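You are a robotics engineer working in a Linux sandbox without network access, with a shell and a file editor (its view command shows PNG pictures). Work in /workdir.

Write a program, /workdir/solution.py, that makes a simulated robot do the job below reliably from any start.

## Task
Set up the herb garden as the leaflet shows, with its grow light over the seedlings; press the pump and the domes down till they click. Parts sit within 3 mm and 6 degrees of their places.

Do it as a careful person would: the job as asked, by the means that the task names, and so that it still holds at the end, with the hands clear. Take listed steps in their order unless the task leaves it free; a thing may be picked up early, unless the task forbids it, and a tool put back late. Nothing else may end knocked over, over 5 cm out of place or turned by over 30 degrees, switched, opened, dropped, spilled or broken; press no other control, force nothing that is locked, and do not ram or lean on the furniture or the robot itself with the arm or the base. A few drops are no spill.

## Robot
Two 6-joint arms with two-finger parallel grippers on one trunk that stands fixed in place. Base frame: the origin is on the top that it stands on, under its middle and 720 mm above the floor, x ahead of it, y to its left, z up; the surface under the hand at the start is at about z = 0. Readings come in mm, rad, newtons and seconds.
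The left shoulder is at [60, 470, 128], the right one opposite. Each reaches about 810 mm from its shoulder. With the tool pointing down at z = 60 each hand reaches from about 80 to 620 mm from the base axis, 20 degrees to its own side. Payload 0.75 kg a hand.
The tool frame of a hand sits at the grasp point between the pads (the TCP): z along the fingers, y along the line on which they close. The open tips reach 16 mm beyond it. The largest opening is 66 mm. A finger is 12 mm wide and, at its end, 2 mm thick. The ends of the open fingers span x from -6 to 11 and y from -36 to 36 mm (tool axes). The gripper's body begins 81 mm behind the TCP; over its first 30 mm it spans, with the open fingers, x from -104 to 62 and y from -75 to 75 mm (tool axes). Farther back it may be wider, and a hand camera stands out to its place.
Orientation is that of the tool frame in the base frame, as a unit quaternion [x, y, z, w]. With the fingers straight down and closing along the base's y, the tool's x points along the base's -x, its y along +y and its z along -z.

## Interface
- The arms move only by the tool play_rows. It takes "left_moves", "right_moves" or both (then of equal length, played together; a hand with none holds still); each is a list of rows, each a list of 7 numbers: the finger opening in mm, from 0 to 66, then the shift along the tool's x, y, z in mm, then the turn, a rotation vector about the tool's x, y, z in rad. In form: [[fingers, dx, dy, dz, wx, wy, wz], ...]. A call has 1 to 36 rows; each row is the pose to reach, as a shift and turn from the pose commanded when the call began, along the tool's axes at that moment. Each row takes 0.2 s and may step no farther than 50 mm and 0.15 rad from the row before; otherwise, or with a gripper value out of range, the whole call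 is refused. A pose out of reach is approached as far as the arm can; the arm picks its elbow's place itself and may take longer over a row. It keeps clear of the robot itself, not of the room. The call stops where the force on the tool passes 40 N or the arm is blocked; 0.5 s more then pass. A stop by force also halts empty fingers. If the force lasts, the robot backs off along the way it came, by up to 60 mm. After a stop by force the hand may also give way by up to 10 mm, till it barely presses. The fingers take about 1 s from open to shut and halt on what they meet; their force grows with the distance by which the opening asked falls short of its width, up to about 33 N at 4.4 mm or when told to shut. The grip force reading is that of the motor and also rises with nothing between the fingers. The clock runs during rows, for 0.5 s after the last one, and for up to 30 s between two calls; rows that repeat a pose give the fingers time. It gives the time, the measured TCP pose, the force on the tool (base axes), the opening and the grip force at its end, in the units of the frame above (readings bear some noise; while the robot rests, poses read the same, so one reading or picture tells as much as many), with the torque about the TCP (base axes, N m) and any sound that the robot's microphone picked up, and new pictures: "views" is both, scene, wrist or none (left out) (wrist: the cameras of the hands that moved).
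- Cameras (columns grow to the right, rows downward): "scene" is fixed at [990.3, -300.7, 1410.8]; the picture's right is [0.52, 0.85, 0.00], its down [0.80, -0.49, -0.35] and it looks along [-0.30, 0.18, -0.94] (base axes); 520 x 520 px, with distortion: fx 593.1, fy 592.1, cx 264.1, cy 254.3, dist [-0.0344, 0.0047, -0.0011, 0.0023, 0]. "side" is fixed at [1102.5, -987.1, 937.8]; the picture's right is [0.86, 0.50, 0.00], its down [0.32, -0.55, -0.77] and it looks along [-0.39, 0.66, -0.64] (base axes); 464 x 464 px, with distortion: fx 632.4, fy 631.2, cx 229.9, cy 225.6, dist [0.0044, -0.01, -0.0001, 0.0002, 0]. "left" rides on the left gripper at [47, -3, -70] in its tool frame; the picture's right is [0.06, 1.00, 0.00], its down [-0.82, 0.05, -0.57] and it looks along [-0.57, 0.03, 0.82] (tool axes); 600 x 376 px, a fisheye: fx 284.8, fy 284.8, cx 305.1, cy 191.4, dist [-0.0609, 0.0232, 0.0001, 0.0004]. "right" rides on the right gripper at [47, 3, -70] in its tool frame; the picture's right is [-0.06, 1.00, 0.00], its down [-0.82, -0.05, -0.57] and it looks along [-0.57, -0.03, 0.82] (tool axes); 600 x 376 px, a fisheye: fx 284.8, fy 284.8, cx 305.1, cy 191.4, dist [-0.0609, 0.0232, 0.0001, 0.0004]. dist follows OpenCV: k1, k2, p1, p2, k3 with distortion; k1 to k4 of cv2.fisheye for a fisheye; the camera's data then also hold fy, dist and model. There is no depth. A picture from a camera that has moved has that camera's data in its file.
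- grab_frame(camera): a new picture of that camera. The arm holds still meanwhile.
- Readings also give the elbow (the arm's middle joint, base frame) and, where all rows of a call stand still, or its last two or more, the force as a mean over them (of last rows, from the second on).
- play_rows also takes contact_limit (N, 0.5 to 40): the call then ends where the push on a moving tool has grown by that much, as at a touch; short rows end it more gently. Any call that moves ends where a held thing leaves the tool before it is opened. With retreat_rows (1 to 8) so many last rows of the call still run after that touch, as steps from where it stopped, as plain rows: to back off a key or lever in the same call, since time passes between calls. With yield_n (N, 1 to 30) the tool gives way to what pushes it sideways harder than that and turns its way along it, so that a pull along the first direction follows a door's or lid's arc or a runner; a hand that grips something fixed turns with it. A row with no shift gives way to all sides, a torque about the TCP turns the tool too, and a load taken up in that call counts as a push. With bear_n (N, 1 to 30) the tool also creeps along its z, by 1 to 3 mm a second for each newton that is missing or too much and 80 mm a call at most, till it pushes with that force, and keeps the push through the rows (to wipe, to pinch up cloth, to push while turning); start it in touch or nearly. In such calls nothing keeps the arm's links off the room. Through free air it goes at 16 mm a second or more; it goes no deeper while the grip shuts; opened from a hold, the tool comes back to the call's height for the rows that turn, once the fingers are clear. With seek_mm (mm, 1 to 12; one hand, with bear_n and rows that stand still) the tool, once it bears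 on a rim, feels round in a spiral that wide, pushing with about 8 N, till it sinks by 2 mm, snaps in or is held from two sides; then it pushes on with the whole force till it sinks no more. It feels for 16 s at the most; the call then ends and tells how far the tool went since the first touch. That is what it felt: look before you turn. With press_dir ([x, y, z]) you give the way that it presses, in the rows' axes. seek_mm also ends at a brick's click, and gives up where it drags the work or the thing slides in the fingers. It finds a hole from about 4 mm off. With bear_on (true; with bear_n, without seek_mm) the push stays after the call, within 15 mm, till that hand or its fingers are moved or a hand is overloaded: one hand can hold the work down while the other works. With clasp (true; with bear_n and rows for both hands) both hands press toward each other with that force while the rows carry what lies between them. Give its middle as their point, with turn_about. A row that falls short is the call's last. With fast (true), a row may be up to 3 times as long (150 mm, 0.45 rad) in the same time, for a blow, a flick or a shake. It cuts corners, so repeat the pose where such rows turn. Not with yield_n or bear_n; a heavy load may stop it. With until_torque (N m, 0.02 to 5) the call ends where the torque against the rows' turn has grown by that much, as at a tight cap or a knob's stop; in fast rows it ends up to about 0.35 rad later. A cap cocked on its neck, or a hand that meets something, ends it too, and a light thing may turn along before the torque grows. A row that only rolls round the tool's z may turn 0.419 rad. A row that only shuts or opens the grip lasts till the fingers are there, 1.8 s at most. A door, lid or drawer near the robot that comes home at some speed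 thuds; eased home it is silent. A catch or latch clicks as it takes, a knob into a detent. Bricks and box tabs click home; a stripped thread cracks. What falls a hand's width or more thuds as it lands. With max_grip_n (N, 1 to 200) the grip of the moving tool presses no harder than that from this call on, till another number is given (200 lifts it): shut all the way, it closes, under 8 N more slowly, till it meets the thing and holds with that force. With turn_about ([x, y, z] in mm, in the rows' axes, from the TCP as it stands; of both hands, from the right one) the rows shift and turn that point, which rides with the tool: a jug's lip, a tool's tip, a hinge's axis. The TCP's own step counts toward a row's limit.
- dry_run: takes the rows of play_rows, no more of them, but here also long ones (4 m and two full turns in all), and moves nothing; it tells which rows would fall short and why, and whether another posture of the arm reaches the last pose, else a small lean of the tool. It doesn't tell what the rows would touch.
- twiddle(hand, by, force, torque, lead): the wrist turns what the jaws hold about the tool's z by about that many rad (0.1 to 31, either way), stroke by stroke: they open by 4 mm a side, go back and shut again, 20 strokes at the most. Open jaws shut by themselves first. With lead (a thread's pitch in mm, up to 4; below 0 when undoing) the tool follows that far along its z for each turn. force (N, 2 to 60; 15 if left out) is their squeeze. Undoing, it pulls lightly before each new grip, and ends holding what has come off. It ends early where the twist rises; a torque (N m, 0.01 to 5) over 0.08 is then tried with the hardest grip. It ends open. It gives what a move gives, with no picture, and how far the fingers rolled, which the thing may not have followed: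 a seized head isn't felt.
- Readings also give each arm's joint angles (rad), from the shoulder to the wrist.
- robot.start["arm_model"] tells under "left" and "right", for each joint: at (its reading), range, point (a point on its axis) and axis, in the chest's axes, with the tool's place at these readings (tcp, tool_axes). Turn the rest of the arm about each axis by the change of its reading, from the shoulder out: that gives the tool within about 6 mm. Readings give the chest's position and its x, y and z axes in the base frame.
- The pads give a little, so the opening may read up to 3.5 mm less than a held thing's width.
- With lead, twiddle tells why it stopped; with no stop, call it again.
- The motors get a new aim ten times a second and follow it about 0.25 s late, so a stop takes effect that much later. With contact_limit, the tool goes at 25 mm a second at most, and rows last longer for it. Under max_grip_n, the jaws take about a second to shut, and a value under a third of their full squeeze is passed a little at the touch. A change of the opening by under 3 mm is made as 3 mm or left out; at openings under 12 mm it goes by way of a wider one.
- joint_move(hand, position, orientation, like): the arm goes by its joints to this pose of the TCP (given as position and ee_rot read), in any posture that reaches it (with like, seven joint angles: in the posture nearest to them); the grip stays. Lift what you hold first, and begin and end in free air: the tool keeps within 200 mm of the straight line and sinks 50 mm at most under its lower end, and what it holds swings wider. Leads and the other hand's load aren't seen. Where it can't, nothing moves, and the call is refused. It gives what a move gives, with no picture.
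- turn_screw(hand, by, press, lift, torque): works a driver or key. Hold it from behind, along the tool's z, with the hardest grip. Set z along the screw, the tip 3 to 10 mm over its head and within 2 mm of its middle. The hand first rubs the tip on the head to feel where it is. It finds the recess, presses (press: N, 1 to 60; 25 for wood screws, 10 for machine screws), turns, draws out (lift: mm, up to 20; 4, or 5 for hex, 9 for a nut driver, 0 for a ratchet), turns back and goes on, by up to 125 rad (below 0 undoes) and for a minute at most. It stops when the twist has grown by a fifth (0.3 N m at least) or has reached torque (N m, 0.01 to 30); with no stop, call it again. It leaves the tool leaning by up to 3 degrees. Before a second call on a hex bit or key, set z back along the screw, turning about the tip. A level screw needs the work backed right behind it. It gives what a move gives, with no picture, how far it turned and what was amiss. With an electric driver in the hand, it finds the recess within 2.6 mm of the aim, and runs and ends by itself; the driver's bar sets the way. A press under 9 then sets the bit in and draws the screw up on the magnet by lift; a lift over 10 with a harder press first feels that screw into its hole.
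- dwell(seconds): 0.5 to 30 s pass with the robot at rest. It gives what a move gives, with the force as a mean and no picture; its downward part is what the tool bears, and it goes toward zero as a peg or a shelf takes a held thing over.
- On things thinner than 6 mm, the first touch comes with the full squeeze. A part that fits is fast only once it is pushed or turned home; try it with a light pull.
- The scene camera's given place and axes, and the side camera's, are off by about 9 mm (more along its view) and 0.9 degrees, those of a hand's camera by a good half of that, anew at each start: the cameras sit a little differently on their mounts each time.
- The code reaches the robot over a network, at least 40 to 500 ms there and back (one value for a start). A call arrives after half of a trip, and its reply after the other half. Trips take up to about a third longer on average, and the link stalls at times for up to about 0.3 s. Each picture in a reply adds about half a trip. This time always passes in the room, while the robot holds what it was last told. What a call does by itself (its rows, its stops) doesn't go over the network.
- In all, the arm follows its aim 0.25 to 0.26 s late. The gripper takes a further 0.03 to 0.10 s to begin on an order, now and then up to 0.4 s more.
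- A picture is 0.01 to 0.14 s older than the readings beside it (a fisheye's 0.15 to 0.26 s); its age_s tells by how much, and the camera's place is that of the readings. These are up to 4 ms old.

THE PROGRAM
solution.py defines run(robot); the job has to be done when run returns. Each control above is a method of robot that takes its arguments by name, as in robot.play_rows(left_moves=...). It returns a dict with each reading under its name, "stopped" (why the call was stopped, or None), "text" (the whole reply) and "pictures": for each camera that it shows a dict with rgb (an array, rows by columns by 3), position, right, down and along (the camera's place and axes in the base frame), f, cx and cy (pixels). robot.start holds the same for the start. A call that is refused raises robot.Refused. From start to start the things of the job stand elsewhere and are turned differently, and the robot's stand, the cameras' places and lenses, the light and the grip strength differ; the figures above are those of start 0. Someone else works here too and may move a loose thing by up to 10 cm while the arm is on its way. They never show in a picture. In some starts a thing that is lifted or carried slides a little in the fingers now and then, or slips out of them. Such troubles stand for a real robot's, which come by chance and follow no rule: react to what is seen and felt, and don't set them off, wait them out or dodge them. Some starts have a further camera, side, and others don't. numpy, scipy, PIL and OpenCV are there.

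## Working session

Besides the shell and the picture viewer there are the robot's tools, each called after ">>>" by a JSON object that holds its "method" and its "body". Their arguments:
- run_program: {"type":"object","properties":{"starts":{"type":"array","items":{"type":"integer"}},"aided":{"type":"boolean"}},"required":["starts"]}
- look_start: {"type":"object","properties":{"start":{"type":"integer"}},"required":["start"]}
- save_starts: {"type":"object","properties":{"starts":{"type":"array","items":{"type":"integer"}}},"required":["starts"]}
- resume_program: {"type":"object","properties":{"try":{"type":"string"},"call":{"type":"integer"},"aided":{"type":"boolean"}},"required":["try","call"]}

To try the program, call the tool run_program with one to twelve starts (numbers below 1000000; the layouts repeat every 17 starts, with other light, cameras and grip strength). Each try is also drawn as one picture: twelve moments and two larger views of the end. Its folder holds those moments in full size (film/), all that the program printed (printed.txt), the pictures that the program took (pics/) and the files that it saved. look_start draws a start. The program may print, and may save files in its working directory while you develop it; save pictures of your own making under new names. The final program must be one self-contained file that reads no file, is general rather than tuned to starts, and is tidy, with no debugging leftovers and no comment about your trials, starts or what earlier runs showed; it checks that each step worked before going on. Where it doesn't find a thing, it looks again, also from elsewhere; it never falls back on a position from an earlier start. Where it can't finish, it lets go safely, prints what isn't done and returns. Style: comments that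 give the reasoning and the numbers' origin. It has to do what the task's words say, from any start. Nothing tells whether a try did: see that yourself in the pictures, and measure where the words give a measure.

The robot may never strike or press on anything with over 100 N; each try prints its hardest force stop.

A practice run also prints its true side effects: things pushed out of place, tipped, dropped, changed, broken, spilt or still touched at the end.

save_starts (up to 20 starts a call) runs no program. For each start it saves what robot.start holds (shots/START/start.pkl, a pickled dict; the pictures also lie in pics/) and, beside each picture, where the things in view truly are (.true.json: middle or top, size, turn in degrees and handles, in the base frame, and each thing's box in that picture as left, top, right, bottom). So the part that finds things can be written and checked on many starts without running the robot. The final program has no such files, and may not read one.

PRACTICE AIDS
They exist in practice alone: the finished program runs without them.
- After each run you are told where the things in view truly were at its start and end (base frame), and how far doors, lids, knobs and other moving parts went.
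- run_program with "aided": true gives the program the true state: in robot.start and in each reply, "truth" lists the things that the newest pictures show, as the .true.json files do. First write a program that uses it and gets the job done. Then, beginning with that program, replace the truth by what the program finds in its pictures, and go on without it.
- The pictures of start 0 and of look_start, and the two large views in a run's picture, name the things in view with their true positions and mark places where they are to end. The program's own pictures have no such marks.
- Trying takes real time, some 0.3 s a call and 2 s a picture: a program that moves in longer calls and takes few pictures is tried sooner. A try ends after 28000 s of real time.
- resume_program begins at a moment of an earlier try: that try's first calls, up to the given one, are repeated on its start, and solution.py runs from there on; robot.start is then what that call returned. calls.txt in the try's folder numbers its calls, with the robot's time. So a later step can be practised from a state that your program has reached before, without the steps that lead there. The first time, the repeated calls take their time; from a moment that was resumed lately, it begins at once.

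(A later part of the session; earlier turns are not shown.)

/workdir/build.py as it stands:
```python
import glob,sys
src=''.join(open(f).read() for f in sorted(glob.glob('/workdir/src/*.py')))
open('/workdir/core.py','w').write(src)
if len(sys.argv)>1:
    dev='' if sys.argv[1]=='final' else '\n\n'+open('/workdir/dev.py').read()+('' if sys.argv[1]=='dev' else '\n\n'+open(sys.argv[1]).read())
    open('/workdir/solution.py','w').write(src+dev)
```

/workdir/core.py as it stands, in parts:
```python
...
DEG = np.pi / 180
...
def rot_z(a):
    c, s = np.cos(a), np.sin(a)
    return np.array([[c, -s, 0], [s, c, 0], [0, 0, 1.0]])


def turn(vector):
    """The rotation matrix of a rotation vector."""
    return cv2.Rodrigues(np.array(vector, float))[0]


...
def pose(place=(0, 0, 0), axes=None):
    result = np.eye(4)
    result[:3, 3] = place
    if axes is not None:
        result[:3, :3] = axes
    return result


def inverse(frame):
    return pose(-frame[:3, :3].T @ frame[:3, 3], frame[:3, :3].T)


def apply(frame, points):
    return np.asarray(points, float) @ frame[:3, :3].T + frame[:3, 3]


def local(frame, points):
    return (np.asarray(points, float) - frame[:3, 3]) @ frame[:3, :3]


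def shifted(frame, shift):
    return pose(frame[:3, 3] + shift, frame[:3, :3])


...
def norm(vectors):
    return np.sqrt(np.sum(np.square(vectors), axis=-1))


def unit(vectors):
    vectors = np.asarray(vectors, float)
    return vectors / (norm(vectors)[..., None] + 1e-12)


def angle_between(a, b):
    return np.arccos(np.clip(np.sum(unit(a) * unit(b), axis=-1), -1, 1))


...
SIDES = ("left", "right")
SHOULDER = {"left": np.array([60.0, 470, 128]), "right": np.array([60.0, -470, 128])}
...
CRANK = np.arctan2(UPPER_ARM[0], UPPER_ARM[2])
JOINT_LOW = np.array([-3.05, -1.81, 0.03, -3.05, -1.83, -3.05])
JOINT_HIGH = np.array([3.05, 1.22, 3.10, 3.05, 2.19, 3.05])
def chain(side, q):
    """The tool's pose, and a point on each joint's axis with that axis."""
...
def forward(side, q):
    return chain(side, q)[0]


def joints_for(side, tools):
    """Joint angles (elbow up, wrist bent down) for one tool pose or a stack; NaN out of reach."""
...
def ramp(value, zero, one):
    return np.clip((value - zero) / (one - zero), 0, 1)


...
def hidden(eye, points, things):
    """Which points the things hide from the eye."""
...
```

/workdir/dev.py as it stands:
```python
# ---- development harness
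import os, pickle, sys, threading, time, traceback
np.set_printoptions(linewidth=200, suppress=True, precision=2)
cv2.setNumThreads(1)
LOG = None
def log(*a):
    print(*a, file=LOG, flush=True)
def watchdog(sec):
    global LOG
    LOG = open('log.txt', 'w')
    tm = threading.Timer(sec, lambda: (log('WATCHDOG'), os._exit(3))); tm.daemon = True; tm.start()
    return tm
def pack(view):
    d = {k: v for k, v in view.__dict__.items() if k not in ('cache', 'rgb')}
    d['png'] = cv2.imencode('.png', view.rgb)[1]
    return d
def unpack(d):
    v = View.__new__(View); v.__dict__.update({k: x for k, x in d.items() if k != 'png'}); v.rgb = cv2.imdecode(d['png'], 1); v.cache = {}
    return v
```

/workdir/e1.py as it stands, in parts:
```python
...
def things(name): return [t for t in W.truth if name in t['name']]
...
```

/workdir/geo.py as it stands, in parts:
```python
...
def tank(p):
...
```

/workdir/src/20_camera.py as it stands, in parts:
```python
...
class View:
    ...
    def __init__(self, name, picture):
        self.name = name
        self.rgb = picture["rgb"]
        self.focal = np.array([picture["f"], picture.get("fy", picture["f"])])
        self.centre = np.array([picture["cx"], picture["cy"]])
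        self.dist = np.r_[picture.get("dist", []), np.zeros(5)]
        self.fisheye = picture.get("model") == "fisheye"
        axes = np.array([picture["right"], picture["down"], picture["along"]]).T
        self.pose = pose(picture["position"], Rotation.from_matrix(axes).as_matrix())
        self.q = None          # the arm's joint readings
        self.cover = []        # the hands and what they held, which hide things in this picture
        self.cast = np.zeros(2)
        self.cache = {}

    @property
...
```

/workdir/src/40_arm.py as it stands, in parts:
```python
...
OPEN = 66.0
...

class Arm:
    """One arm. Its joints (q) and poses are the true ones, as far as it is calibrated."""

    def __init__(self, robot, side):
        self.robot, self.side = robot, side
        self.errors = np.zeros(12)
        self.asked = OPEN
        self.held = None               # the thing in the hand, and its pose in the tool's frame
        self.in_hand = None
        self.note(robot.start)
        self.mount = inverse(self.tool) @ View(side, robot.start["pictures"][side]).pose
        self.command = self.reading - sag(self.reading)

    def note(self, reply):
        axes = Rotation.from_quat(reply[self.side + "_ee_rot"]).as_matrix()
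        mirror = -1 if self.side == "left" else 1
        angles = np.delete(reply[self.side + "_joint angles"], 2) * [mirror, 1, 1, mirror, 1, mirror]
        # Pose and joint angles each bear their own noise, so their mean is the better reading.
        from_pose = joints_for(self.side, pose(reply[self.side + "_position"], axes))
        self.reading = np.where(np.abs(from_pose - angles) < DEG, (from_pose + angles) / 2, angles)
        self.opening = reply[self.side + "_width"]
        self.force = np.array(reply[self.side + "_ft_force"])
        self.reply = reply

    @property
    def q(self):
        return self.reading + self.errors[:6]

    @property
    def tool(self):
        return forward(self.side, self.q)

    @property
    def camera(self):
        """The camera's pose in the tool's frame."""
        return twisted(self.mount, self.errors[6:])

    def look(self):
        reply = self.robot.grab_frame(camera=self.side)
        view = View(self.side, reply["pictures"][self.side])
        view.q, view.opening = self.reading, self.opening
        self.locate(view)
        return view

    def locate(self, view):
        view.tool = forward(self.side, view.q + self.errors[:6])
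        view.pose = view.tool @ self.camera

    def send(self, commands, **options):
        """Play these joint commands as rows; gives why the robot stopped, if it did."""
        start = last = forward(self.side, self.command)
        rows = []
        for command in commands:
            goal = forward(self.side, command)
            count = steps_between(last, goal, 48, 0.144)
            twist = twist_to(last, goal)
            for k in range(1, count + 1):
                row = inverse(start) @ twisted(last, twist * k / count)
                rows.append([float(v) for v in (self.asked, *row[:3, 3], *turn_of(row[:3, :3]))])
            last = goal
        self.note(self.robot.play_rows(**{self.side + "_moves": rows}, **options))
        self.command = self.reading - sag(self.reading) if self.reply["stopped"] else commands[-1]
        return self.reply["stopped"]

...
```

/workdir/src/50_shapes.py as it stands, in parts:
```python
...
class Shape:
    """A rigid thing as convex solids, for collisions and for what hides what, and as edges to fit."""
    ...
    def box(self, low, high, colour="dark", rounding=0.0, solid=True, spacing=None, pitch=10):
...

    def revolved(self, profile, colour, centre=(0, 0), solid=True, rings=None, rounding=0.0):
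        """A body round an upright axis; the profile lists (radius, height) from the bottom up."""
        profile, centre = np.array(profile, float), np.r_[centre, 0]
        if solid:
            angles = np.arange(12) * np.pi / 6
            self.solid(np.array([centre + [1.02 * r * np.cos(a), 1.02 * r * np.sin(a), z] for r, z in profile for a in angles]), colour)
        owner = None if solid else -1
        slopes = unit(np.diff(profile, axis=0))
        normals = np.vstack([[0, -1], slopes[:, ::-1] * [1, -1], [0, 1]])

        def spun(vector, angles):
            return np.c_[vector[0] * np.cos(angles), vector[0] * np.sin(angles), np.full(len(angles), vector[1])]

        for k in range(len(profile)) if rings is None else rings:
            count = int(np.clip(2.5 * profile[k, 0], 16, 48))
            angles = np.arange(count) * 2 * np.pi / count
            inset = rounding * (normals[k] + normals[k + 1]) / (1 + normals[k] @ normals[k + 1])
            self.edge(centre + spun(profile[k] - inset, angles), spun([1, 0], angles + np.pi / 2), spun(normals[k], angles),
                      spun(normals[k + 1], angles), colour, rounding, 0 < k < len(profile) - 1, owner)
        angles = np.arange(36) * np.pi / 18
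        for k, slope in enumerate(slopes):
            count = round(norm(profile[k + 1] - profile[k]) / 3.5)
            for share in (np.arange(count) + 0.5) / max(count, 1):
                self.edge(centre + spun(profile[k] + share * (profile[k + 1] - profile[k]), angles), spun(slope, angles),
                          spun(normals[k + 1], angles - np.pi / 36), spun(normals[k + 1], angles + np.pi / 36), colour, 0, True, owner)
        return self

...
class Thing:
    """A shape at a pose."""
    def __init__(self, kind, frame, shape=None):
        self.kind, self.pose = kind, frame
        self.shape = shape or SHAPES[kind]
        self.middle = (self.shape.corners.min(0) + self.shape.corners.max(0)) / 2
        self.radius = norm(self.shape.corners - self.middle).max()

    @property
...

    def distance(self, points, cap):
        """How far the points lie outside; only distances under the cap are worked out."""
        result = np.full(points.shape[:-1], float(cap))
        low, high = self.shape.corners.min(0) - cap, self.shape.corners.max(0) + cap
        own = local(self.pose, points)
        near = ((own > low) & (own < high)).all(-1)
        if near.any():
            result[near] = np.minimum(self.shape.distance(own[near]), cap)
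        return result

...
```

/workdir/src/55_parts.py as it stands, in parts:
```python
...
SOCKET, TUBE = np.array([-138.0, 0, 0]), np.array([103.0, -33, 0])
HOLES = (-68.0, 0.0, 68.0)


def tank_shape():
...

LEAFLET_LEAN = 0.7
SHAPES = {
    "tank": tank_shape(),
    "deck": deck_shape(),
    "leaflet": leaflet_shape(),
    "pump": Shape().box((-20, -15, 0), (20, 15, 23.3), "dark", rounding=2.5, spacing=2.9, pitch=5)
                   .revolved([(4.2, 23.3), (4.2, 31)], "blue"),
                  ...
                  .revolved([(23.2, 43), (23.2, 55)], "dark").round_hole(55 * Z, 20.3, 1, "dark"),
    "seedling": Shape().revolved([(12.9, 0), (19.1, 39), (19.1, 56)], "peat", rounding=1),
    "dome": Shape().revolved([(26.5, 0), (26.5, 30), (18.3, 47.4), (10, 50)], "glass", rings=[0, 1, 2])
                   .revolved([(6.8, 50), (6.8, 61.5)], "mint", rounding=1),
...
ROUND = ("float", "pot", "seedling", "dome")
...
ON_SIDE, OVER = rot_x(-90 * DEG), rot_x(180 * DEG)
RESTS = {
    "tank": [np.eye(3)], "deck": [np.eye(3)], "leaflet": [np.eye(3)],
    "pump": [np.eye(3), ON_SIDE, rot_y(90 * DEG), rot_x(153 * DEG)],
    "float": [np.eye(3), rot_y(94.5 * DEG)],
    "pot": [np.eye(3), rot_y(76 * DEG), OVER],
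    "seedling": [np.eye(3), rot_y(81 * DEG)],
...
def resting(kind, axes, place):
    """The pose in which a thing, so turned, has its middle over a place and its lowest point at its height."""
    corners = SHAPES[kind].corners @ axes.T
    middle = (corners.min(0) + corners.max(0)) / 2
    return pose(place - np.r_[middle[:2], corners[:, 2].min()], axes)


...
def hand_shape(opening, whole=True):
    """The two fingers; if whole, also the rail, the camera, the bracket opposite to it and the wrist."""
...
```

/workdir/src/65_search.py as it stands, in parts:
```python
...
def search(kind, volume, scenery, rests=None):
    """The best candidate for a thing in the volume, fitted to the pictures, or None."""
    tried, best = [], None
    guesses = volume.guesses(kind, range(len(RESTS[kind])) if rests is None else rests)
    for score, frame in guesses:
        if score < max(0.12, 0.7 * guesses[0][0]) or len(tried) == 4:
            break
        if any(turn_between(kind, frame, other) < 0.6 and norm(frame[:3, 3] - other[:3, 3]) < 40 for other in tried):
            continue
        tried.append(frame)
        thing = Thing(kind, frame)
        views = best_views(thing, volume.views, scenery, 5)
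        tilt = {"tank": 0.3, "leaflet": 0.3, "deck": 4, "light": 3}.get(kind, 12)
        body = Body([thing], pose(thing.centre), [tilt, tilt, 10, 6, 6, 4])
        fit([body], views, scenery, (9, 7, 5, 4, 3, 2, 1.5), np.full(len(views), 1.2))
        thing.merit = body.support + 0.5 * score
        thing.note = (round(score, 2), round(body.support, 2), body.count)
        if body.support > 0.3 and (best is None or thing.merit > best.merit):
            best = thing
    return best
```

```bash
cd /workdir; python3 - <<'E'
s=open('src/55_parts.py').read()
s=s.replace("LEAFLET_LEAN = 0.7\n","").replace("HOLES = (-68.0, 0.0, 68.0)\n","HOLES = (-68.0, 0.0, 68.0)\nLEAFLET_LEAN = 0.55\n")
s=s.replace('''(19.1, 56)], "peat", rounding=1),''','''(19.1, 56)], "peat", rounding=1)
                       .revolved([(6, 60), (16, 67), (14, 75)], "leaf", rings=[], outline=False),''')
s+='''

LINK = Shape().box((-35, -38, -25), (35, 38, 310), pitch=100)       # the forearm, or the upper arm

# Where a part is taken: the point between the pads, the line on which they close, the width
# there, and a cost that puts the better grips first.
GRIPS = {
    "pump": [((0, 0, z), axis, width, cost + (z - 15) / 12) for z in (15, 18.5) for axis, width, cost in ((Y, 30, 0), (X, 40, 0.2))],
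    "float": [((0, 0, 94), Y, 7.2, 0), ((0, 0, 70), Y, 7.2, 0.2), ((0, 0, 10), Y, 21, 0.6)],
    "deck": [((x, 0, 13), X, 5.6, 0) for x in (111, -111)],
    "pot": [((0, 0, 41.5), Y, 55, 0)],
    "seedling": [((0, 0, 48), Y, 38.2, 0)],
    "dome": [((0, 0, 57), Y, 13.6, 0), ((0, 0, 22), Y, 53, 1.5)],
    "light": [((x, 0, 205), axis, 16.5, 0) for x in (30, 60, 90, 120, 150) for axis in (Y, Z)]
             + [((0, 0, z), axis, 18, 0) for z in (80, 110, 140, 170) for axis in (X, Y)],
}
BALANCE = {"light": np.array([55.0, 0, 150]), "deck": np.zeros(3)}      # the long parts' centres of weight

# For each part: its height in the tank's frame, how far above that it is clear of what takes it,
# and the squeeze (N), which is light for the plants and the thin pots.
LEVEL = {"pump": 3, "float": 3, "deck": 81, "pot": 45, "seedling": 48, "dome": 88, "light": 3}
ENTRY = {"pump": 10, "float": 25, "deck": 26, "pot": 40, "seedling": 52, "dome": 35, "light": 82}
SQUEEZE = {"pump": 200, "float": 20, "deck": 200, "pot": 10, "seedling": 5, "dome": 200, "light": 200}
# The deck's top and the pot's brim, in the frame of the part that goes in: fingers stay above them.
GUARD = {"pot": 40, "seedling": 52}
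'''
open('src/55_parts.py','w').write(s)

s=open('src/50_shapes.py').read()
s=s.replace("solid=True, rings=None, rounding=0.0):","solid=True, rings=None, rounding=0.0, outline=True):")
s=s.replace("        for k, slope in enumerate(slopes):\n","        for k, slope in enumerate(slopes if outline else ()):\n")
s=s.replace('''        self.middle = (self.shape.corners.min(0) + self.shape.corners.max(0)) / 2
        self.radius = norm(self.shape.corners - self.middle).max()
''','''        self.low, self.high = self.shape.corners.min(0), self.shape.corners.max(0)
        self.middle = (self.low + self.high) / 2
        self.radius = norm(self.shape.corners - self.middle).max()
''')
s=s.replace('''        low, high = self.shape.corners.min(0) - cap, self.shape.corners.max(0) + cap
        own = local(self.pose, points)
        near = ((own > low) & (own < high)).all(-1)
''','''        own = local(self.pose, points)
        near = ((own > self.low - cap) & (own < self.high + cap)).all(-1)
''')
s=s.replace('''    def distance(self, points, cap):''','''    @property
    def corners(self):
        return apply(self.pose, self.shape.corners)

    def distance(self, points, cap):''')
open('src/50_shapes.py','w').write(s)

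s=open('src/65_search.py').read()
s=s.replace('''    tried, best = [], None
    guesses = volume.guesses(kind, range(len(RESTS[kind])) if rests is None else rests)
    for score, frame in guesses:
        if score < max(0.12, 0.7 * guesses[0][0]) or len(tried) == 4:
            break
''','''    tried, best = [], None
    guesses = volume.guesses(kind, range(len(RESTS[kind])) if rests is None else rests)
    guesses.sort(key=lambda guess: guess[1][2, 2] < 0.99 or guess[0] < 0.5 * guesses_top(guesses))
    for score, frame in guesses:
        if score < max(0.12, 0.7 * guesses[0][0]) or len(tried) == 4:
            break
''') if False else s
open('src/65_search.py','w').write(s)

s=open('src/40_arm.py').read()
a=s.index('    def look(self):'); b=s.index('    def send(self')
s=s[:a]+'''    def pieces(self):
        """The hand and the links as things."""
        tool, points, axes = chain(self.side, self.q)
        links = [(points[0], unit(points[2] - points[0])), (points[2], axes[3])]
        return [Thing("hand", tool, hand_shape(round(self.opening)))] + [
            Thing("link", pose(start, np.c_[np.cross(axes[1], along), axes[1], along]), LINK) for start, along in links]

    def locate(self, view):
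        tool = forward(self.side, view.q + self.errors[:6])
        view.pose, view.cover[0].pose, view.cast = tool @ self.camera, tool, self.cast

'''+s[b:]
s=s.replace('''        self.asked = OPEN
''','''        self.cast = np.zeros(2)
        self.asked = OPEN
''')
s=s.replace('''        self.reply = reply
''','''        self.reply = reply
        if self.held:
            self.held.pose = self.tool @ self.in_hand
''')
s=s.replace('''        self.force = np.array(reply[self.side + "_ft_force"])\n''','')
open('src/40_arm.py','w').write(s)
E
cat > src/70_planning.py <<'E'


# ---------------------------------------------------------------- planning

MARGIN = 12.0       # free space round a travelling arm, which cuts corners by some millimetres
BOARD = 8.0         # the boards on which the parts are laid out are this thick
CONTACT = np.array([2.5, 0, 10])        # the middle of the pads' ends, in the tool's frame


def strain(q):
    """How awkward postures are: infinite near a joint's limit, a stretched elbow or a straight wrist."""
    bend = q[..., 2] - CRANK
    fine = ((q > JOINT_LOW + 0.12) & (q < JOINT_HIGH - 0.12)).all(-1) & (bend > 0.25) & (q[..., 4] > 0.25) & (np.abs(q[..., 3]) < 2.3)
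    return np.where(fine, ramp(bend, 0.6, 0.25) + 0.6 * ramp(q[..., 4], 0.6, 0.25)
                    + 0.15 * np.abs(q[..., 3]) + 0.3 * ramp(np.abs(q[..., 5]), 2, 3), np.inf)


def raised(side, q, height):
    """The posture with the hand so much higher: straight up, or else swung up at the shoulder."""
    tool = forward(side, q)
    straight = joints_for(side, shifted(tool, height * Z))
    if strain(straight) < 1.2 and np.abs(straight - q).max() < 1:
        return straight
    return q - [0, height / norm((tool[:3, 3] - SHOULDER[side])[:2]), 0, 0, 0, 0]


class Bench:
    """The table with what stands on it, and the two arms."""

    def __init__(self, robot):
        self.robot = robot
        self.arms = {side: Arm(robot, side) for side in SIDES}
        self.things = []
        self.table = 0.0
        self.random = np.random.default_rng(0)

    def other(self, arm):
        return self.arms["left" if arm.side == "right" else "right"]

    def gaps(self, side, postures, opening, obstacles, load=None, floor=None):
        """For each posture, the least free space round the arm and its load (a thing and its pose in the hand)."""
        chains = [chain(side, q) for q in postures]
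        tools = np.array([tool for tool, _, _ in chains])
        skin = hand_shape(round(opening)).skin
        spare = np.where(skin[:, 2] < -60, 2.0, 0)       # the gripper's body is known less well than its fingers
        if load:
            skin, spare = np.vstack([skin, apply(load[1], load[0].shape.skin)]), np.r_[spare, np.zeros(len(load[0].shape.skin))]
        skin = skin @ tools[:, :3, :3].transpose(0, 2, 1) + tools[:, None, :3, 3]
        forearms = np.array([np.linspace(points[2], points[4], 9) for _, points, _ in chains])
        gaps = np.minimum((skin[..., 2] - spare).min(1) - (self.table + BOARD if floor is None else floor), 25)
        for points, thickness, cap in ((skin, spare, 27), (forearms, 45, 70)):
            low, high = points.min(1) - cap, points.max(1) + cap
            for thing in obstacles:
                corners = thing.corners
                near = ((low < corners.max(0)) & (high > corners.min(0))).all(1)
                if near.any():
                    gaps[near] = np.minimum(gaps[near], (thing.distance(points[near], cap) - thickness).min(1))
        if load and load[0].kind in BALANCE:
            in_hand = np.array([local(tool @ load[1], forearm) for tool, forearm in zip(tools, forearms)])
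            gaps = np.minimum(gaps, load[0].shape.distance(in_hand).min(1) - 45)
        return gaps

    def arm_gaps(self, arm, postures):
        obstacles = [thing for thing in self.things if thing is not arm.held] + self.other(arm).pieces()
        return self.gaps(arm.side, postures, arm.opening, obstacles, arm.held and (arm.held, arm.in_hand))

    def route(self, arm, goal):
        """A free path to a posture, as low as it can be, so that what slips does not fall far."""
        side, start = arm.side, arm.q
        at_start, at_goal = self.arm_gaps(arm, [start, goal])
        lifts = sorted(itertools.product((0, 30, 60, 100, 150, 210), repeat=2), key=lambda pair: sum(pair) + 0.3 * max(pair))
        ways = [[raised(side, start, a), raised(side, goal, b)] for a, b in lifts]
        for _ in range(60):
            a, b = ways[self.random.integers(len(lifts))]
            ways.append([a, (a + b) / 2 + self.random.normal([0, -0.25, 0, 0, 0, 0], [0.2, 0.2, 0.25, 0.5, 0.4, 0.6]), b])
        known = {}
        for way in ways:
            path = []
            for a, b in itertools.pairwise([start, *way, goal]):
                key = a.tobytes() + b.tobytes()
                if key not in known:
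                    known[key] = self.stretch(arm, a, b, ((start, at_start), (goal, at_goal)))
                if known[key] is None:
                    break
                path += known[key]
            else:
                return path
        return None

    def stretch(self, arm, a, b, ends):
        """The rows from one posture to another, shorter where space is tight; None if they aren't free."""
        sweep = np.abs(b - a) @ [650, 650, 500, 280, 280, 120 + 130 * (bool(arm.held) and arm.held.kind in BALANCE)]
        if sweep < 0.5:
            return []
        shares = np.linspace(0, 1, int(sweep / 30) + 3)
        postures = a + np.outer(shares, b - a)
        if np.isinf(strain(postures[2:])).any() and np.isfinite(strain(a)):
            return None
        places = np.array([forward(arm.side, q)[:3, 3] for q in postures])
        # Near its ends a path need be no freer than they are.
        wanted = np.min([np.minimum(gap - 2 + 0.05 * norm(places - forward(arm.side, q)[:3, 3]), MARGIN) for q, gap in ends], 0)
        gaps = np.zeros(len(postures))
        for chunk in (np.s_[2::4], np.s_[0::4], np.s_[1::2]):
            gaps[chunk] = self.arm_gaps(arm, postures[chunk])
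            if (gaps[chunk] < wanted[chunk]).any():
                return None
        rows = np.maximum(norm(np.diff(places, axis=0)) / np.clip(1.6 * gaps[1:], 12, 38), norm(b - a) * shares[1] / 0.125)
        rows = np.r_[0, np.cumsum(rows)]
        return [a + share * (b - a) for share in np.interp(np.linspace(0, rows[-1], int(rows[-1]) + 2)[1:], rows, shares)] + [b]

    def vantages(self, arm, points, distance, earlier=(), steep=0.6):
        """Postures, best first, from which the camera sees the points, and not as in the earlier views."""
        target = points.mean(0)
        toward = target - SHOULDER[arm.side]
        angles = self.random.uniform([-1.4, -0.4, -np.pi], [1.4, 1.5, np.pi], (700, 3)) + [np.arctan2(toward[1], toward[0]), 0, 0]
        tools = np.tile(np.eye(4), (len(angles), 1, 1))
        tools[:, :3, :3] = Rotation.from_euler("ZYZ", angles * [1, -1, 1] + [0, np.pi, 0]).as_matrix()
        sights = tools[:, :3, :3] @ arm.camera[:3, :3] @ unit([0, -0.3, 1])     # the fingers fill the picture's lower half
        stretch = 1 + 0.6 * self.random.random(len(angles)) ** 2
        eyes = target - sights * distance * stretch[:, None]
        tools[:, :3, 3] = eyes - tools[:, :3, :3] @ arm.camera[:3, 3]
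        postures = joints_for(arm.side, tools)
        costs = 0.3 * strain(postures) + 0.25 * np.abs(postures - arm.q).max(1) + 1.5 * stretch + (angle_between(sights, -Z) - steep) ** 2
        for view in earlier:
            costs += 2 * ramp(angle_between(sights, target - view.place), 1.1, 0)
        screens = [thing for thing in self.things + self.other(arm).pieces() if thing.distance(target[None], 1)[0] > 0]
        for i in np.argsort(costs)[:min(150, np.isfinite(costs).sum())]:
            if hidden(eyes[i], points, screens).mean() < 0.3 and self.arm_gaps(arm, postures[i:i + 1])[0] > MARGIN + 2:
                yield postures[i]


def opening_for(width):
    return min(OPEN, width + 16)


@functools.cache
def grasps_of(kind):
    """Every tool pose (in the part's frame) in which the hand can close on the part, with width and cost."""
    shape, found = SHAPES[kind], []
    leans = np.arange(0, 140, 7.5) if kind in ROUND else np.arange(-180, 180, 15 if kind == "light" else 7.5)
    for (site, closing, width, cost), lean, flip in itertools.product(GRIPS[kind], leans * DEG, (1, -1)):
        along = turn(closing * lean) @ (X if closing[2] else -Z)
        axes = np.c_[np.cross(flip * closing, along), flip * closing, along]
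        # The long parts go deeper between the pads, which then hold them better against turning.
        grasp = pose(site - axes @ (CONTACT - 4 * Z * (kind == "light")), axes)
        shut, wide = hand_shape(round(width + 1)).skin, hand_shape(round(opening_for(width))).skin
        gaps = [shape.distance(apply(grasp, shut)) + np.where(shut[:, 2] < -60, -5, 1),
                shape.distance(apply(grasp, wide)) - 1, shape.distance(apply(grasp, wide - 20 * Z)) - 1]
        if min(map(np.min, gaps)) > 0:
            found.append((grasp, width, cost + (0 if kind == "light" else 0.5 * lean ** 2)))
    return tuple(map(np.array, zip(*found)))


def twins_of(kind):
    """The turns about a part's upright axis that leave it the same."""
    count = 24 if kind in ROUND else 2 if kind == "pump" else 1
    return np.array([pose(axes=rot_z(2 * np.pi * k / count)) for k in range(count)])


def lift_for(kind, grasp, width):
    """How far above its place a part has to be let go, for the fingers' sake."""
    if kind not in GUARD:
        return 0.0
    return max(0.0, GUARD[kind] + 3 - apply(grasp, hand_shape(round(width), False).corners)[:, 2].min())


class Station:
    """A pose of a part, and what it costs to hold it there with each arm, grasp and twin. The costs
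    begin as those of the postures; the room round the hand is checked only for those that get chosen."""

    BACK = 35.0         # the hand comes from this far back, and leaves the same way
    LIFT = 25.0

    def __init__(self, bench, part, frame, grasps, final=False, sides=SIDES):
        self.bench, self.part, self.pose, self.final = bench, part, frame, final
        self.grasps, self.widths, own_costs = grasps
        self.rise = ENTRY[part.kind] + 10 if final else self.LIFT
        self.tools = frame @ twins_of(part.kind)[None] @ self.grasps[:, None]
        if final:
            self.tools[..., 2, 3] += np.array([lift_for(part.kind, *pair) for pair in zip(self.grasps, self.widths)])[:, None]
        self.floor = min(apply(frame, part.shape.corners)[:, 2].min() + 1, bench.table + BOARD)
        up, back = self.tools.copy(), self.tools @ pose(-self.BACK * Z)
        up[..., 2, 3] = frame[2, 3] + self.rise + (frame[:3, :3] @ twins_of(part.kind)[None, :, :3, :3] @ self.grasps[:, None, :3, 3:])[..., 2, 0]
        self.postures = np.array([joints_for(side, np.array([self.tools, back, up])) for side in SIDES])
        self.costs = strain(self.postures).max(1) + own_costs[:, None]
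        self.costs[np.abs(self.postures - self.postures[:, :1]).max((1, 4)) > 0.9] = np.inf
        self.costs[[side not in sides for side in SIDES]] = np.inf
        self.costs += 0.3 * (1 + self.tools[..., 2, 2]) + turning_load(part.kind, frame, self.tools)
        self.costs[:, self.tools[..., 2, 3] - 50 * self.tools[..., 2, 2] < self.floor + 20] = np.inf
        self.checked = np.zeros(self.costs.shape, bool)

    def check(self, entry):
        """Add what the lack of room costs."""
        side, grasp, twin = entry
        self.checked[entry] = True
        at, back, up = self.postures[side, :, grasp, twin]
        obstacles = [thing for thing in self.bench.things if thing is not self.part]
        width = self.widths[grasp]
        opening = min(OPEN, width + 9) if self.final else opening_for(width)
        gap = self.bench.gaps(SIDES[side], [at, (at + back) / 2, back], opening, obstacles, floor=self.floor).min()
        if gap > 1:
            gap = min(gap, self.bench.gaps(SIDES[side], [(at + up) / 2, up], width, obstacles, floor=self.floor).min())
        self.costs[entry] += 1.2 * ramp(gap, 9, 1) if gap > 1 else np.inf

    def best(self, side, grasp):
        return side, grasp, int(self.costs[side, grasp].argmin())


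def turning_load(kind, frame, tools):
    """The cost of a long part's weight, which turns it most easily round the line on which the fingers close."""
    if kind not in BALANCE:
        return 0.0
    torque = np.cross(apply(frame, BALANCE[kind]) - (tools[..., :3, 3] + tools[..., :3, :3] @ CONTACT), Z)
    return (np.sum(torque * tools[..., :3, 1], -1) / 60) ** 2 + (norm(torque) / 120) ** 2


LEG = 2.0       # the cost of setting a part down and taking it anew


def cheapest(start, spots, end):
    """The cheapest checked chain of at most three legs: a list of (station, entry, station, entry), and its cost."""
    stations = [start, *spots, end]
    least = np.array([station.costs.min(2).ravel() for station in stations])
    legs = (least[:, None] + least[None]).min(2) + LEG
    for _ in range(2500):
        np.fill_diagonal(legs, 0)
        totals = legs[0, :-1, None] + legs[:-1, :-1] + legs[None, :-1, -1]
        if np.isinf(totals.min()):
            break
        stops = list(dict.fromkeys([0, *np.unravel_index(totals.argmin(), totals.shape), len(stations) - 1]))
        chain_, unchecked = [], []
        for i, j in itertools.pairwise(stops):
            side, grasp = np.unravel_index((least[i] + least[j]).argmin(), start.costs.shape[:2])
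            chain_.append((stations[i], stations[i].best(side, grasp), stations[j], stations[j].best(side, grasp)))
            unchecked += [k_entry for k_entry in ((i, chain_[-1][1]), (j, chain_[-1][3])) if not stations[k_entry[0]].checked[k_entry[1]]]
        if not unchecked:
            return chain_, totals.min()
        # The first and the last station are common to all chains, so what they rule out is ruled out for good.
        k, entry = min(unchecked, key=lambda pair: 0 < pair[0] < len(stations) - 1)
        stations[k].check(entry)
        least[k] = stations[k].costs.min(2).ravel()
        legs[k] = legs[:, k] = (least[k] + least).min(1) + LEG
    return None, np.inf


def spots_for(bench, part, tank, grasps, sides=SIDES):
    """Stations on the bare table along the tank's two sides; the boards lie beyond its ends."""
    obstacles = [thing for thing in bench.things if thing is not part]
    places = apply(tank.pose, [(x, sign * y, 0) for x in (-65, 0, 65) for sign in (1, -1) for y in (105, 130, 155)])
    room = np.min([thing.distance(places + 25 * Z, 70) for thing in obstacles], 0) - 0.05 * np.abs(places[:, 0] - 350)
    chosen = []
    for place in places[np.argsort(-room)]:
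        if place[0] < 630 and all(norm(place - other) > 50 for other in chosen) and len(chosen) < 4:
            chosen.append(place)
    spots = []
    for place, rest in itertools.product(chosen, RESTS[part.kind][:3 if part.kind == "pump" else 2]):
        upright = abs(rest[2, 2]) > 0.99
        for yaw in [0] if upright and part.kind in ROUND else np.arange(8) * np.pi / (8 if upright and part.kind == "pump" else 4):
            frame = resting(part.kind, rot_z(yaw) @ rest, place)
            if min(thing.distance(apply(frame, part.shape.skin), 20).min() for thing in obstacles) > MARGIN:
                spots.append(Station(bench, part, frame, grasps, sides=sides))
                spots[-1].costs += 0 if upright else 0.3        # what lies may roll
    return spots


def hand_over_for(bench, part, start, end):
    """For a part too long to be turned on the table: the cheapest pose in the air at which one hand can
    pass it to the other. Gives the entries at the start and at the end, that pose and the cost."""
    usable = []
    for station in (start, end):
        order = np.array(np.unravel_index(np.argsort(station.costs, None), station.costs.shape)).T
        for entry in order[:min(260, np.isfinite(station.costs).sum())]:
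            if not station.checked[tuple(entry)]:
                station.check(tuple(entry))
        usable.append([entry for entry in map(tuple, order) if station.checked[entry] and np.isfinite(station.costs[entry])][:60])
    if not all(usable):
        return None
    frames = np.tile(np.eye(4), (900, 1, 1))
    frames[:, :3, :3] = Rotation.random(len(frames), rng=bench.random).as_matrix()
    frames[:, :3, 3] = bench.random.uniform([330, -120, 250], [520, 120, 380], (len(frames), 3)) - frames[:, :3, :3] @ part.middle
    costs, postures = [], []
    for station, entries in zip((start, end), usable):
        tools = np.array([frames @ station.grasps[grasp] for _, grasp, _ in entries])
        postures.append(np.array([joints_for(SIDES[entry[0]], np.array([tool, tool @ pose(-Station.BACK * Z)]))
                                  for entry, tool in zip(entries, tools)]))
        load = np.array([turning_load(part.kind, frame, tools[:, k]) for k, frame in enumerate(frames)]).T
        travel = np.abs(postures[-1][:, 0] - np.array([station.postures[side, 0, grasp, twin] for side, grasp, twin in entries])[:, None]).sum(-1)
        costs.append(strain(postures[-1]).max(1) + load + 0.06 * np.nan_to_num(travel) + np.array([station.costs[entry] for entry in entries])[:, None])
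    pairs = []
    for (i, giver), (j, taker) in itertools.product(*map(enumerate, usable)):
        if giver[0] != taker[0] and norm(start.grasps[giver[1], :3, 3] - end.grasps[taker[1], :3, 3]) > 55:
            pairs += [(costs[0][i, k] + costs[1][j, k], i, j, k) for k in np.argsort(costs[0][i] + costs[1][j])[:2]]
    obstacles = [thing for thing in bench.things if thing is not part]
    for cost, i, j, k in sorted(pair for pair in pairs if np.isfinite(pair[0]))[:400]:
        giver, taker = usable[0][i], usable[1][j]
        giving = arm_pieces(SIDES[giver[0]], postures[0][i, 0, k], opening_for(start.widths[giver[1]]))
        if (bench.gaps(SIDES[taker[0]], postures[1][j, :, k], opening_for(end.widths[taker[1]]), obstacles + giving).min() > 20
                and bench.gaps(SIDES[giver[0]], postures[0][i, :, k], OPEN, obstacles, (part, inverse(start.grasps[giver[1]]))).min() > 20):
            return giver, taker, frames[k], cost + 2 * LEG
    return None
E
python3 - <<'E'
s=open('/workdir/src/40_arm.py').read()
a=s.index('    def pieces(self):'); b=s.index('    def locate(')
s=s[:a]+'''    def pieces(self):
        return arm_pieces(self.side, self.q, self.opening)

'''+s[b:]
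s=s.replace('''class Arm:''','''def arm_pieces(side, q, opening):
    """An arm's hand and links as things."""
    tool, points, axes = chain(side, q)
    links = [(points[0], unit(points[2] - points[0])), (points[2], axes[3])]
    return [Thing("hand", tool, hand_shape(round(opening)))] + [
        Thing("link", pose(start, np.c_[np.cross(axes[1], along), axes[1], along]), LINK) for start, along in links]


class Arm:''')
open('/workdir/src/40_arm.py','w').write(s)
E
cat > truth.py <<'E'
import json
from dv import *
def layout(s):
    T={}
    for cam in ('scene','side','left','right'):
        try: J=json.load(open(f'/workdir/shots/{s}/pics/000_{cam}.true.json'))
        except: continue
        for t in J['things']: T[(t['name'],tuple(t['centre']))]=t
    return list(T.values())
KIND={'herb garden tank':'tank','garden deck':'deck','water pump':'pump','level float':'float','net pot':'pot','basil seedling':'seedling','seedling dome':'dome','grow light':'light','herb garden leaflet':'leaflet'}
def things_of(truth,rng):
    out=[]
    for t in truth:
        k=KIND.get(t['name'])
        if not k: continue
        c=np.array(t['centre']); R=rot_z(t['yaw']*DEG); th=Thing(k,np.eye(4))
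        if k=='leaflet':
            R=rot_z(((t['yaw']%180)-90)*DEG); th.pose=pose(c*[1,1,0]+R@[97,0,0],R); out.append(th); continue
        if k=='light': R=R@ON_SIDE
        elif t['tilt']>45: R=rot_z(rng.uniform(-3,3) if k=='pot' or c[0]<600 else rng.uniform(-.3,.3))@RESTS[k][1]
        elif t['tilt']>0 and k!='deck':
            a=rng.uniform(-3,3); R=turn(np.array([np.cos(a),np.sin(a),0])*t['tilt']*DEG)@R
        th.pose=pose(c-R@th.middle,R); out.append(th)
    return out
E
cat > plan_test.py <<'E'
from truth import *
class R0: pass
for s in map(int,sys.argv[1:]):
    rob=R0(); rob.start=pickle.load(open(f'shots/{s}/start.pkl','rb')); B=Bench(rob); B.things=things_of(layout(s),np.random.default_rng(s))
    B.things.append(Thing('chair',np.eye(4),Shape().box((275,-1000,0),(360,min(-500,min(t.corners[:,1].min() for t in B.things)-10),165),pitch=200)))
    K=lambda k:[t for t in B.things if t.kind==k]; tank=K('tank')[0]; t0=time.time(); out=[]
    holes=sorted(HOLES,key=lambda x:apply(tank.pose,[x,0,0])[1])
    todo=[('float',K('float')[0],TUBE),('pump',K('pump')[0],0*X),('deck',K('deck')[0],0*X)]
    for k in('pot','seedling','dome'): todo+=[(k,p,x*X) for p,x in zip(sorted(K(k),key=lambda t:-t.pose[2,2]),holes)]
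    todo.append(('light',K('light')[0],SOCKET))
    for k,p,at in todo:
        G=grasps_of(k); F=tank.pose@pose(at+LEVEL[k]*Z); a=Station(B,p,p.pose,G); e=Station(B,p,F,G,True)
        ch,c=cheapest(a,[],e)
        if c>2*LEG+1.2 and k!='light': ch,c=cheapest(a,spots_for(B,p,tank,G),e)
        d=lambda st,en:'%.0f'%(angle_between(st.tools[en[1:]][:3,2],-Z)/DEG)
        txt=k[:2]+':'+('NONE' if ch is None else '+'.join(SIDES[l[1][0]][0].upper()+d(l[0],l[1])+'>'+d(l[2],l[3]) for l in ch))+'(%.1f)'%c
        if k=='light':
            h=hand_over_for(B,p,a,e); txt+=' HO none' if h is None else ' HO %s%s %s%s (%.1f)'%(d(a,h[0]),G[0][h[0][1]][:3,3].round(),d(e,h[1]),G[0][h[1][1]][:3,3].round(),h[3])
        out.append(txt); p.pose=F
    print(s,' '.join(out),'%.0fs'%(time.time()-t0),flush=True)
E
python3 build.py; timeout 500 python3 plan_test.py 0 2 6 3 10 16
```

```text
0 fl:R45>45(2.9) pu:R15>15(3.2) de:R0>0(4.6) po:R8>8(2.9) po:R27>53(4.1) po:R24>53+L23>23(6.4) se:L45>45(3.8) se:L30>30(3.3) se:L17>90(7.0) do:L0>0+R15>15(4.1) do:L30>30(5.6) do:L22>15(3.1) li:NONE(inf) HO none 3s
2 fl:R53>53(3.5) pu:R21>0+R23>23(6.7) de:R8>8(4.8) po:R15>15(3.0) po:R30>30(3.3) po:R34>45(3.8) se:L45>45(4.2) se:L38>38(3.5) se:L23>23(3.2) do:L8>8+R15>15(4.7) do:L38>38(6.0) do:L23>23(5.4) li:NONE(inf) HO none 3s
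6 fl:R60>60(4.1) pu:R23>23(3.8) de:R0>0(5.4) po:R15>15(3.0) po:R30>30(3.3) po:R20>20+L46>30(8.7) se:L45>45(3.8) se:L30>30(3.3) se:L17>97(6.2) do:L0>0+R15>15(5.0) do:L30>30(5.7) do:L23>23(5.4) li:NONE(inf) HO none 2s
3 fl:R23>23+L0>0(4.2) pu:R8>8+L0>0(5.3) de:R0>0+L0>0(9.2) po:R38>38(3.8) po:R53>53(4.3) po:R23>23+L0>0(5.1) se:L23>23(3.1) se:L8>8(2.9) se:L9>90(5.8) do:L23>23(5.4) do:L15>15(2.1) do:L0>0(2.0) li:NONE(inf) HO none 3s
10 fl:R15>15+L15>15(4.2) pu:R8>8+L15>15(5.7) de:NONE(inf) po:R38>38(3.6) po:R34>45(4.1) po:R34>45+L15>15(6.0) se:L30>30(3.4) se:L23>23(3.1) se:L17>90(6.4) do:L30>30(5.8) do:L15>15(3.3) do:L24>15(2.1) li:NONE(inf) HO none 3s
16 fl:R15>15(2.1) pu:R0>0+L23>23(6.2) de:R15>15(4.9) po:R23>23(3.2) po:R38>38(3.6) po:R45>45(4.2) se:L38>38(3.7) se:L30>30(3.3) se:L9>90(5.3) do:L38>38(6.4) do:L30>30(5.7) do:L15>15(3.2) li:NONE(inf) HO none 2s
```

```bash
cd /workdir; python3 - <<'E'
s=open('src/55_parts.py').read()
a=s.index("# Where a part is taken"); b=s.index("BALANCE =")
s=s[:a]+'''# Where a part is taken: the point between the pads, the line on which they close, the width there,
# how far the fingertips go beyond that point, and a cost that puts the better grips first.
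GRIPS = {
    "pump": [((0, 0, 18), axis, width, depth, cost + (8 - depth) / 10) for depth in (8, 4) for axis, width, cost in ((Y, 30, 0), (X, 40, 0.2))],
    "float": [((0, 0, 96), Y, 7.2, 8, 0), ((0, 0, 70), Y, 7.2, 6, 0.3), ((0, 0, 10), Y, 21, 4, 0.6)],
    "deck": [((x, 0, 14), X, 5.6, depth, (7 - depth) / 8) for x in (111, -111) for depth in (7, 3.5)],
    "pot": [((0, 0, 41.5), Y, 55, 6, 0)],
    "seedling": [((0, 0, 48), Y, 38.2, 6, 0)],
    "dome": [((0, 0, 57), Y, 13.6, depth, (5 - depth) / 8) for depth in (5, 2.5)] + [((0, 0, 22), Y, 53, 6, 2)],
    "light": [(site, axis, 17, depth, (10 - depth) / 12) for depth in (10, 4.5) for site, axes in
              [((x, 0, 205), (Y, Z)) for x in (30, 60, 90, 130)] + [((0, 0, z), (X, Y)) for z in (80, 115, 145, 175)] for axis in axes],
}
'''+s[b:]
open('src/55_parts.py','w').write(s)
s=open('src/70_planning.py').read()
s=s.replace("for (site, closing, width, cost), lean","for (site, closing, width, depth, cost), lean")
s=s.replace('''        # The long parts go deeper between the pads, which then hold them better against turning.
        grasp = pose(site - axes @ (CONTACT - 4 * Z * (kind == "light")), axes)
''','''        grasp = pose(site - axes @ [CONTACT[0], 0, 16 - depth], axes)
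''')
s=s.replace('''        if final:
            self.tools[..., 2, 3] += np.array([lift_for(part.kind, *pair) for pair in zip(self.grasps, self.widths)])[:, None]
''','''        lifts = np.array([lift_for(part.kind, *pair) if final else 0 for pair in zip(self.grasps, self.widths)])[:, None]
        up = self.tools + pose(self.rise * Z) - np.eye(4)
        self.tools[..., 2, 3] += lifts
''')
a=s.index("        up, back = self.tools.copy()"); b=s.index("        self.postures = np.array([joints_for")
s=s[:a]+"        back = self.tools @ pose(-self.BACK * Z)\n"+s[b:]
s=s.replace("+ own_costs[:, None]\n","+ own_costs[:, None] + (lifts / 22) ** 2\n")
open('src/70_planning.py','w').write(s)
E
python3 build.py; (timeout 500 python3 plan_test.py 0 1 2 3 4 5 6 7 8 > /tmp/a.txt &  timeout 500 python3 plan_test.py 9 10 11 12 13 14 15 16 > /tmp/b.txt; wait); cat /tmp/a.txt /tmp/b.txt | sed 's/  */ /g; s/\. /,/g; s/\.\]/]/g'
```

```text
0 fl:R45>45(2.9) pu:R15>15(2.9) de:R0>0(4.6) po:R8>8(3.1) po:R27>53(4.4) po:R24>53+L23>23(6.6) se:L45>45(4.3) se:L30>30(3.8) se:L17>90(9.2) do:L45>45(3.9) do:L30>30(2.9) do:L28>23(2.2) li:NONE(inf) HO 0[ 0,-12,142] 45[ 54,0,207] (6.9) 5s
1 fl:R15>15+L8>8(4.1) pu:R18>0+L8>8(5.1) de:R23>23(5.2) po:R23>23(3.4) po:R38>38(3.8) po:R36>53+L0>0(7.0) se:L30>30(3.8) se:L15>15(3.4) se:L9>90(7.6) do:L30>30(2.5) do:L23>23(2.2) do:L8>8(2.0) li:NONE(inf) HO 0[ 58,-12,205] 60[ 0,4,150] (6.9) 3s
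2 fl:R53>53(3.5) pu:R21>0+R23>23(6.4) de:R8>8(4.8) po:R15>15(3.2) po:R30>30(3.5) po:R34>45(4.1) se:L45>45(4.7) se:L38>38(4.0) se:L23>23(3.7) do:L53>53(4.0) do:L38>38(3.3) do:L30>30(2.4) li:NONE(inf) HO 0[ 0,-12,142] 90[ 64,5,205] (7.0) 3s
3 fl:R23>23+L0>0(4.2) pu:R8>8+L0>0(4.8) de:R38>38(6.6) po:R38>38(4.0) po:R53>53(4.6) po:R23>23+L0>0(5.2) se:L23>23(3.6) se:L8>8(3.3) se:L9>90(8.0) do:L30>30(2.4) do:L15>15(2.1) do:L0>0(2.0) li:NONE(inf) HO 0[ 58,-12,205] 60[ 0,4,150] (6.9) 3s
4 fl:R15>15+L0>0(4.1) pu:R8>8+L0>0(4.8) de:R30>30(5.9) po:R30>30(3.5) po:R45>45(4.1) po:R8>8+L0>0(5.0) se:L23>23(3.6) se:L15>15(3.4) se:L21>60(5.2) do:L30>30(2.4) do:L15>15(2.1) do:L8>8(2.0) li:NONE(inf) HO 0[ 58,-12,205] 60[ 0,4,150] (6.9) 4s
5 fl:R23>23+L8>8(4.3) pu:R23>23+L0>0(6.3) de:NONE(inf) po:R30>30(3.5) po:R31>45(4.2) po:R47>47+L27>53(13.4) se:L23>23(3.6) se:L15>15(3.4) se:L15>83(7.4) do:L23>23(2.3) do:L15>15(2.1) do:L8>8(2.0) li:NONE(inf) HO 0[ 0,-12,148] 60[ 54,0,206] (7.3) 5s
6 fl:R60>60(4.1) pu:R23>23(3.7) de:R0>0(5.4) po:R15>15(3.2) po:R30>30(3.5) po:R20>20+L46>30(8.9) se:L45>45(4.4) se:L30>30(3.8) se:L17>90(8.7) do:L45>45(3.6) do:L30>30(2.9) do:L30>30(2.4) li:NONE(inf) HO 0[ 0,-12,142] 45[ 54,0,207] (7.0) 2s
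7 fl:R15>15+L0>0(4.1) pu:R8>8+L0>0(5.3) de:R30>30(5.9) po:R30>30(3.8) po:R45>45(4.1) po:R8>8+L0>0(5.0) se:L23>23(3.6) se:L8>8(3.3) se:L9>90(8.3) do:L30>30(2.4) do:L15>15(2.1) do:L16>23(2.2) li:L45>90(8.6) HO 0[ 58,-12,205] 60[ 0,4,150] (6.9) 4s
8 fl:R15>15+L0>0(4.1) pu:R8>8+L0>0(4.8) de:R30>30(6.0) po:R30>30(3.7) po:R34>45(4.2) po:R33>33+L40>38(11.5) se:L17>9+R36>45(10.4) se:L17>17+R36>45(10.3) se:L15>83(8.4) do:L23>23(2.2) do:L15>15(2.1) do:L0>0(2.0) li:NONE(inf) HO 0[ 58,-12,205] 60[ 0,4,150] (6.9) 15s
9 fl:R45>45(3.3) pu:R15>15(3.0) de:NONE(inf) po:R8>8(3.1) po:R23>23(3.3) po:R34>45(5.4) se:L45>45(4.4) se:L30>30(3.8) se:L17>17+L51>30(10.0) do:L45>45(3.6) do:L30>30(2.5) do:L23>23(2.2) li:NONE(inf) HO 0[ 0,-12,142] 45[ 54,0,207] (6.9) 5s
10 fl:R15>15+L15>15(4.2) pu:R8>8+L15>15(5.5) de:NONE(inf) po:R38>38(3.8) po:R34>45(4.3) po:R34>45+L15>15(6.2) se:L30>30(3.9) se:L23>23(3.6) se:L17>90(8.6) do:L30>30(3.1) do:L23>23(2.2) do:L24>15(2.1) li:NONE(inf) HO 0[ 58,-12,205] 60[ 0,4,150] (6.9) 3s
11 fl:R60>60(4.6) pu:R8>8+L23>23(5.9) de:R15>15(5.3) po:R23>23(3.4) po:R38>38(3.8) po:R31>45(4.4) se:L38>38(4.2) se:L30>30(3.8) se:L15>15(3.4) do:L45>45(3.6) do:L30>30(2.4) do:L7>15(2.2) li:NONE(inf) HO 0[ 58,-12,205] 60[ 0,4,150] (7.0) 3s
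12 fl:R45>45(3.3) pu:R23>23(3.2) de:R8>8+L0>0(9.5) po:R15>15(3.2) po:R23>23(3.3) po:R38>38(3.8) se:L45>45(4.4) se:L30>30(3.8) se:L17>97(9.1) do:L45>45(3.6) do:L30>30(2.5) do:L17>23(2.2) li:NONE(inf) HO 0[ 0,-12,142] 45[ 58,0,211] (6.9) 2s
13 fl:R23>23+L8>8(4.2) pu:R0>0+L15>15(5.2) de:R23>23(5.0) po:R30>30(3.5) po:R38>38(3.8) po:R24>53(4.4) se:L38>38(4.1) se:L23>23(3.6) se:L17>90(8.3) do:L38>38(3.3) do:L30>30(2.4) do:L15>15(2.1) li:NONE(inf) HO 0[ 58,-12,205] 60[ 0,4,150] (6.9) 3s
14 fl:R15>15+L8>8(4.1) pu:R18>8+L8>8(5.2) de:R23>23(5.8) po:R30>30(3.5) po:R45>45(4.1) po:R33>20+L31>45(10.5) se:L30>30(3.8) se:L15>15(3.4) se:L8>8(3.3) do:L30>30(2.5) do:L23>23(2.2) do:L11>23(2.2) li:NONE(inf) HO 0[ 58,-12,205] 60[ 0,4,150] (6.9) 6s
15 fl:R53>53(3.5) pu:R23>23(4.2) de:R15>15(4.8) po:R23>23(3.4) po:R30>30(3.5) po:R27>53(4.3) se:L45>45(4.5) se:L30>30(3.8) se:L15>15(3.6) do:L53>53(4.0) do:L30>30(3.0) do:L23>23(2.2) li:NONE(inf) HO 0[ 0,-12,142] 90[ 64,5,205] (7.0) 2s
16 fl:R15>15(2.1) pu:R0>0+L23>23(6.2) de:R15>15(4.9) po:R23>23(3.3) po:R30>30(3.8) po:R45>45(4.4) se:L38>38(4.2) se:L30>30(3.8) se:L9>90(7.5) do:L45>45(3.6) do:L30>30(2.6) do:L23>23(2.2) li:L0>90(4.4) HO 15[ 0,-10,140] 90[ 91,-6,205] (7.5) 2s
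```

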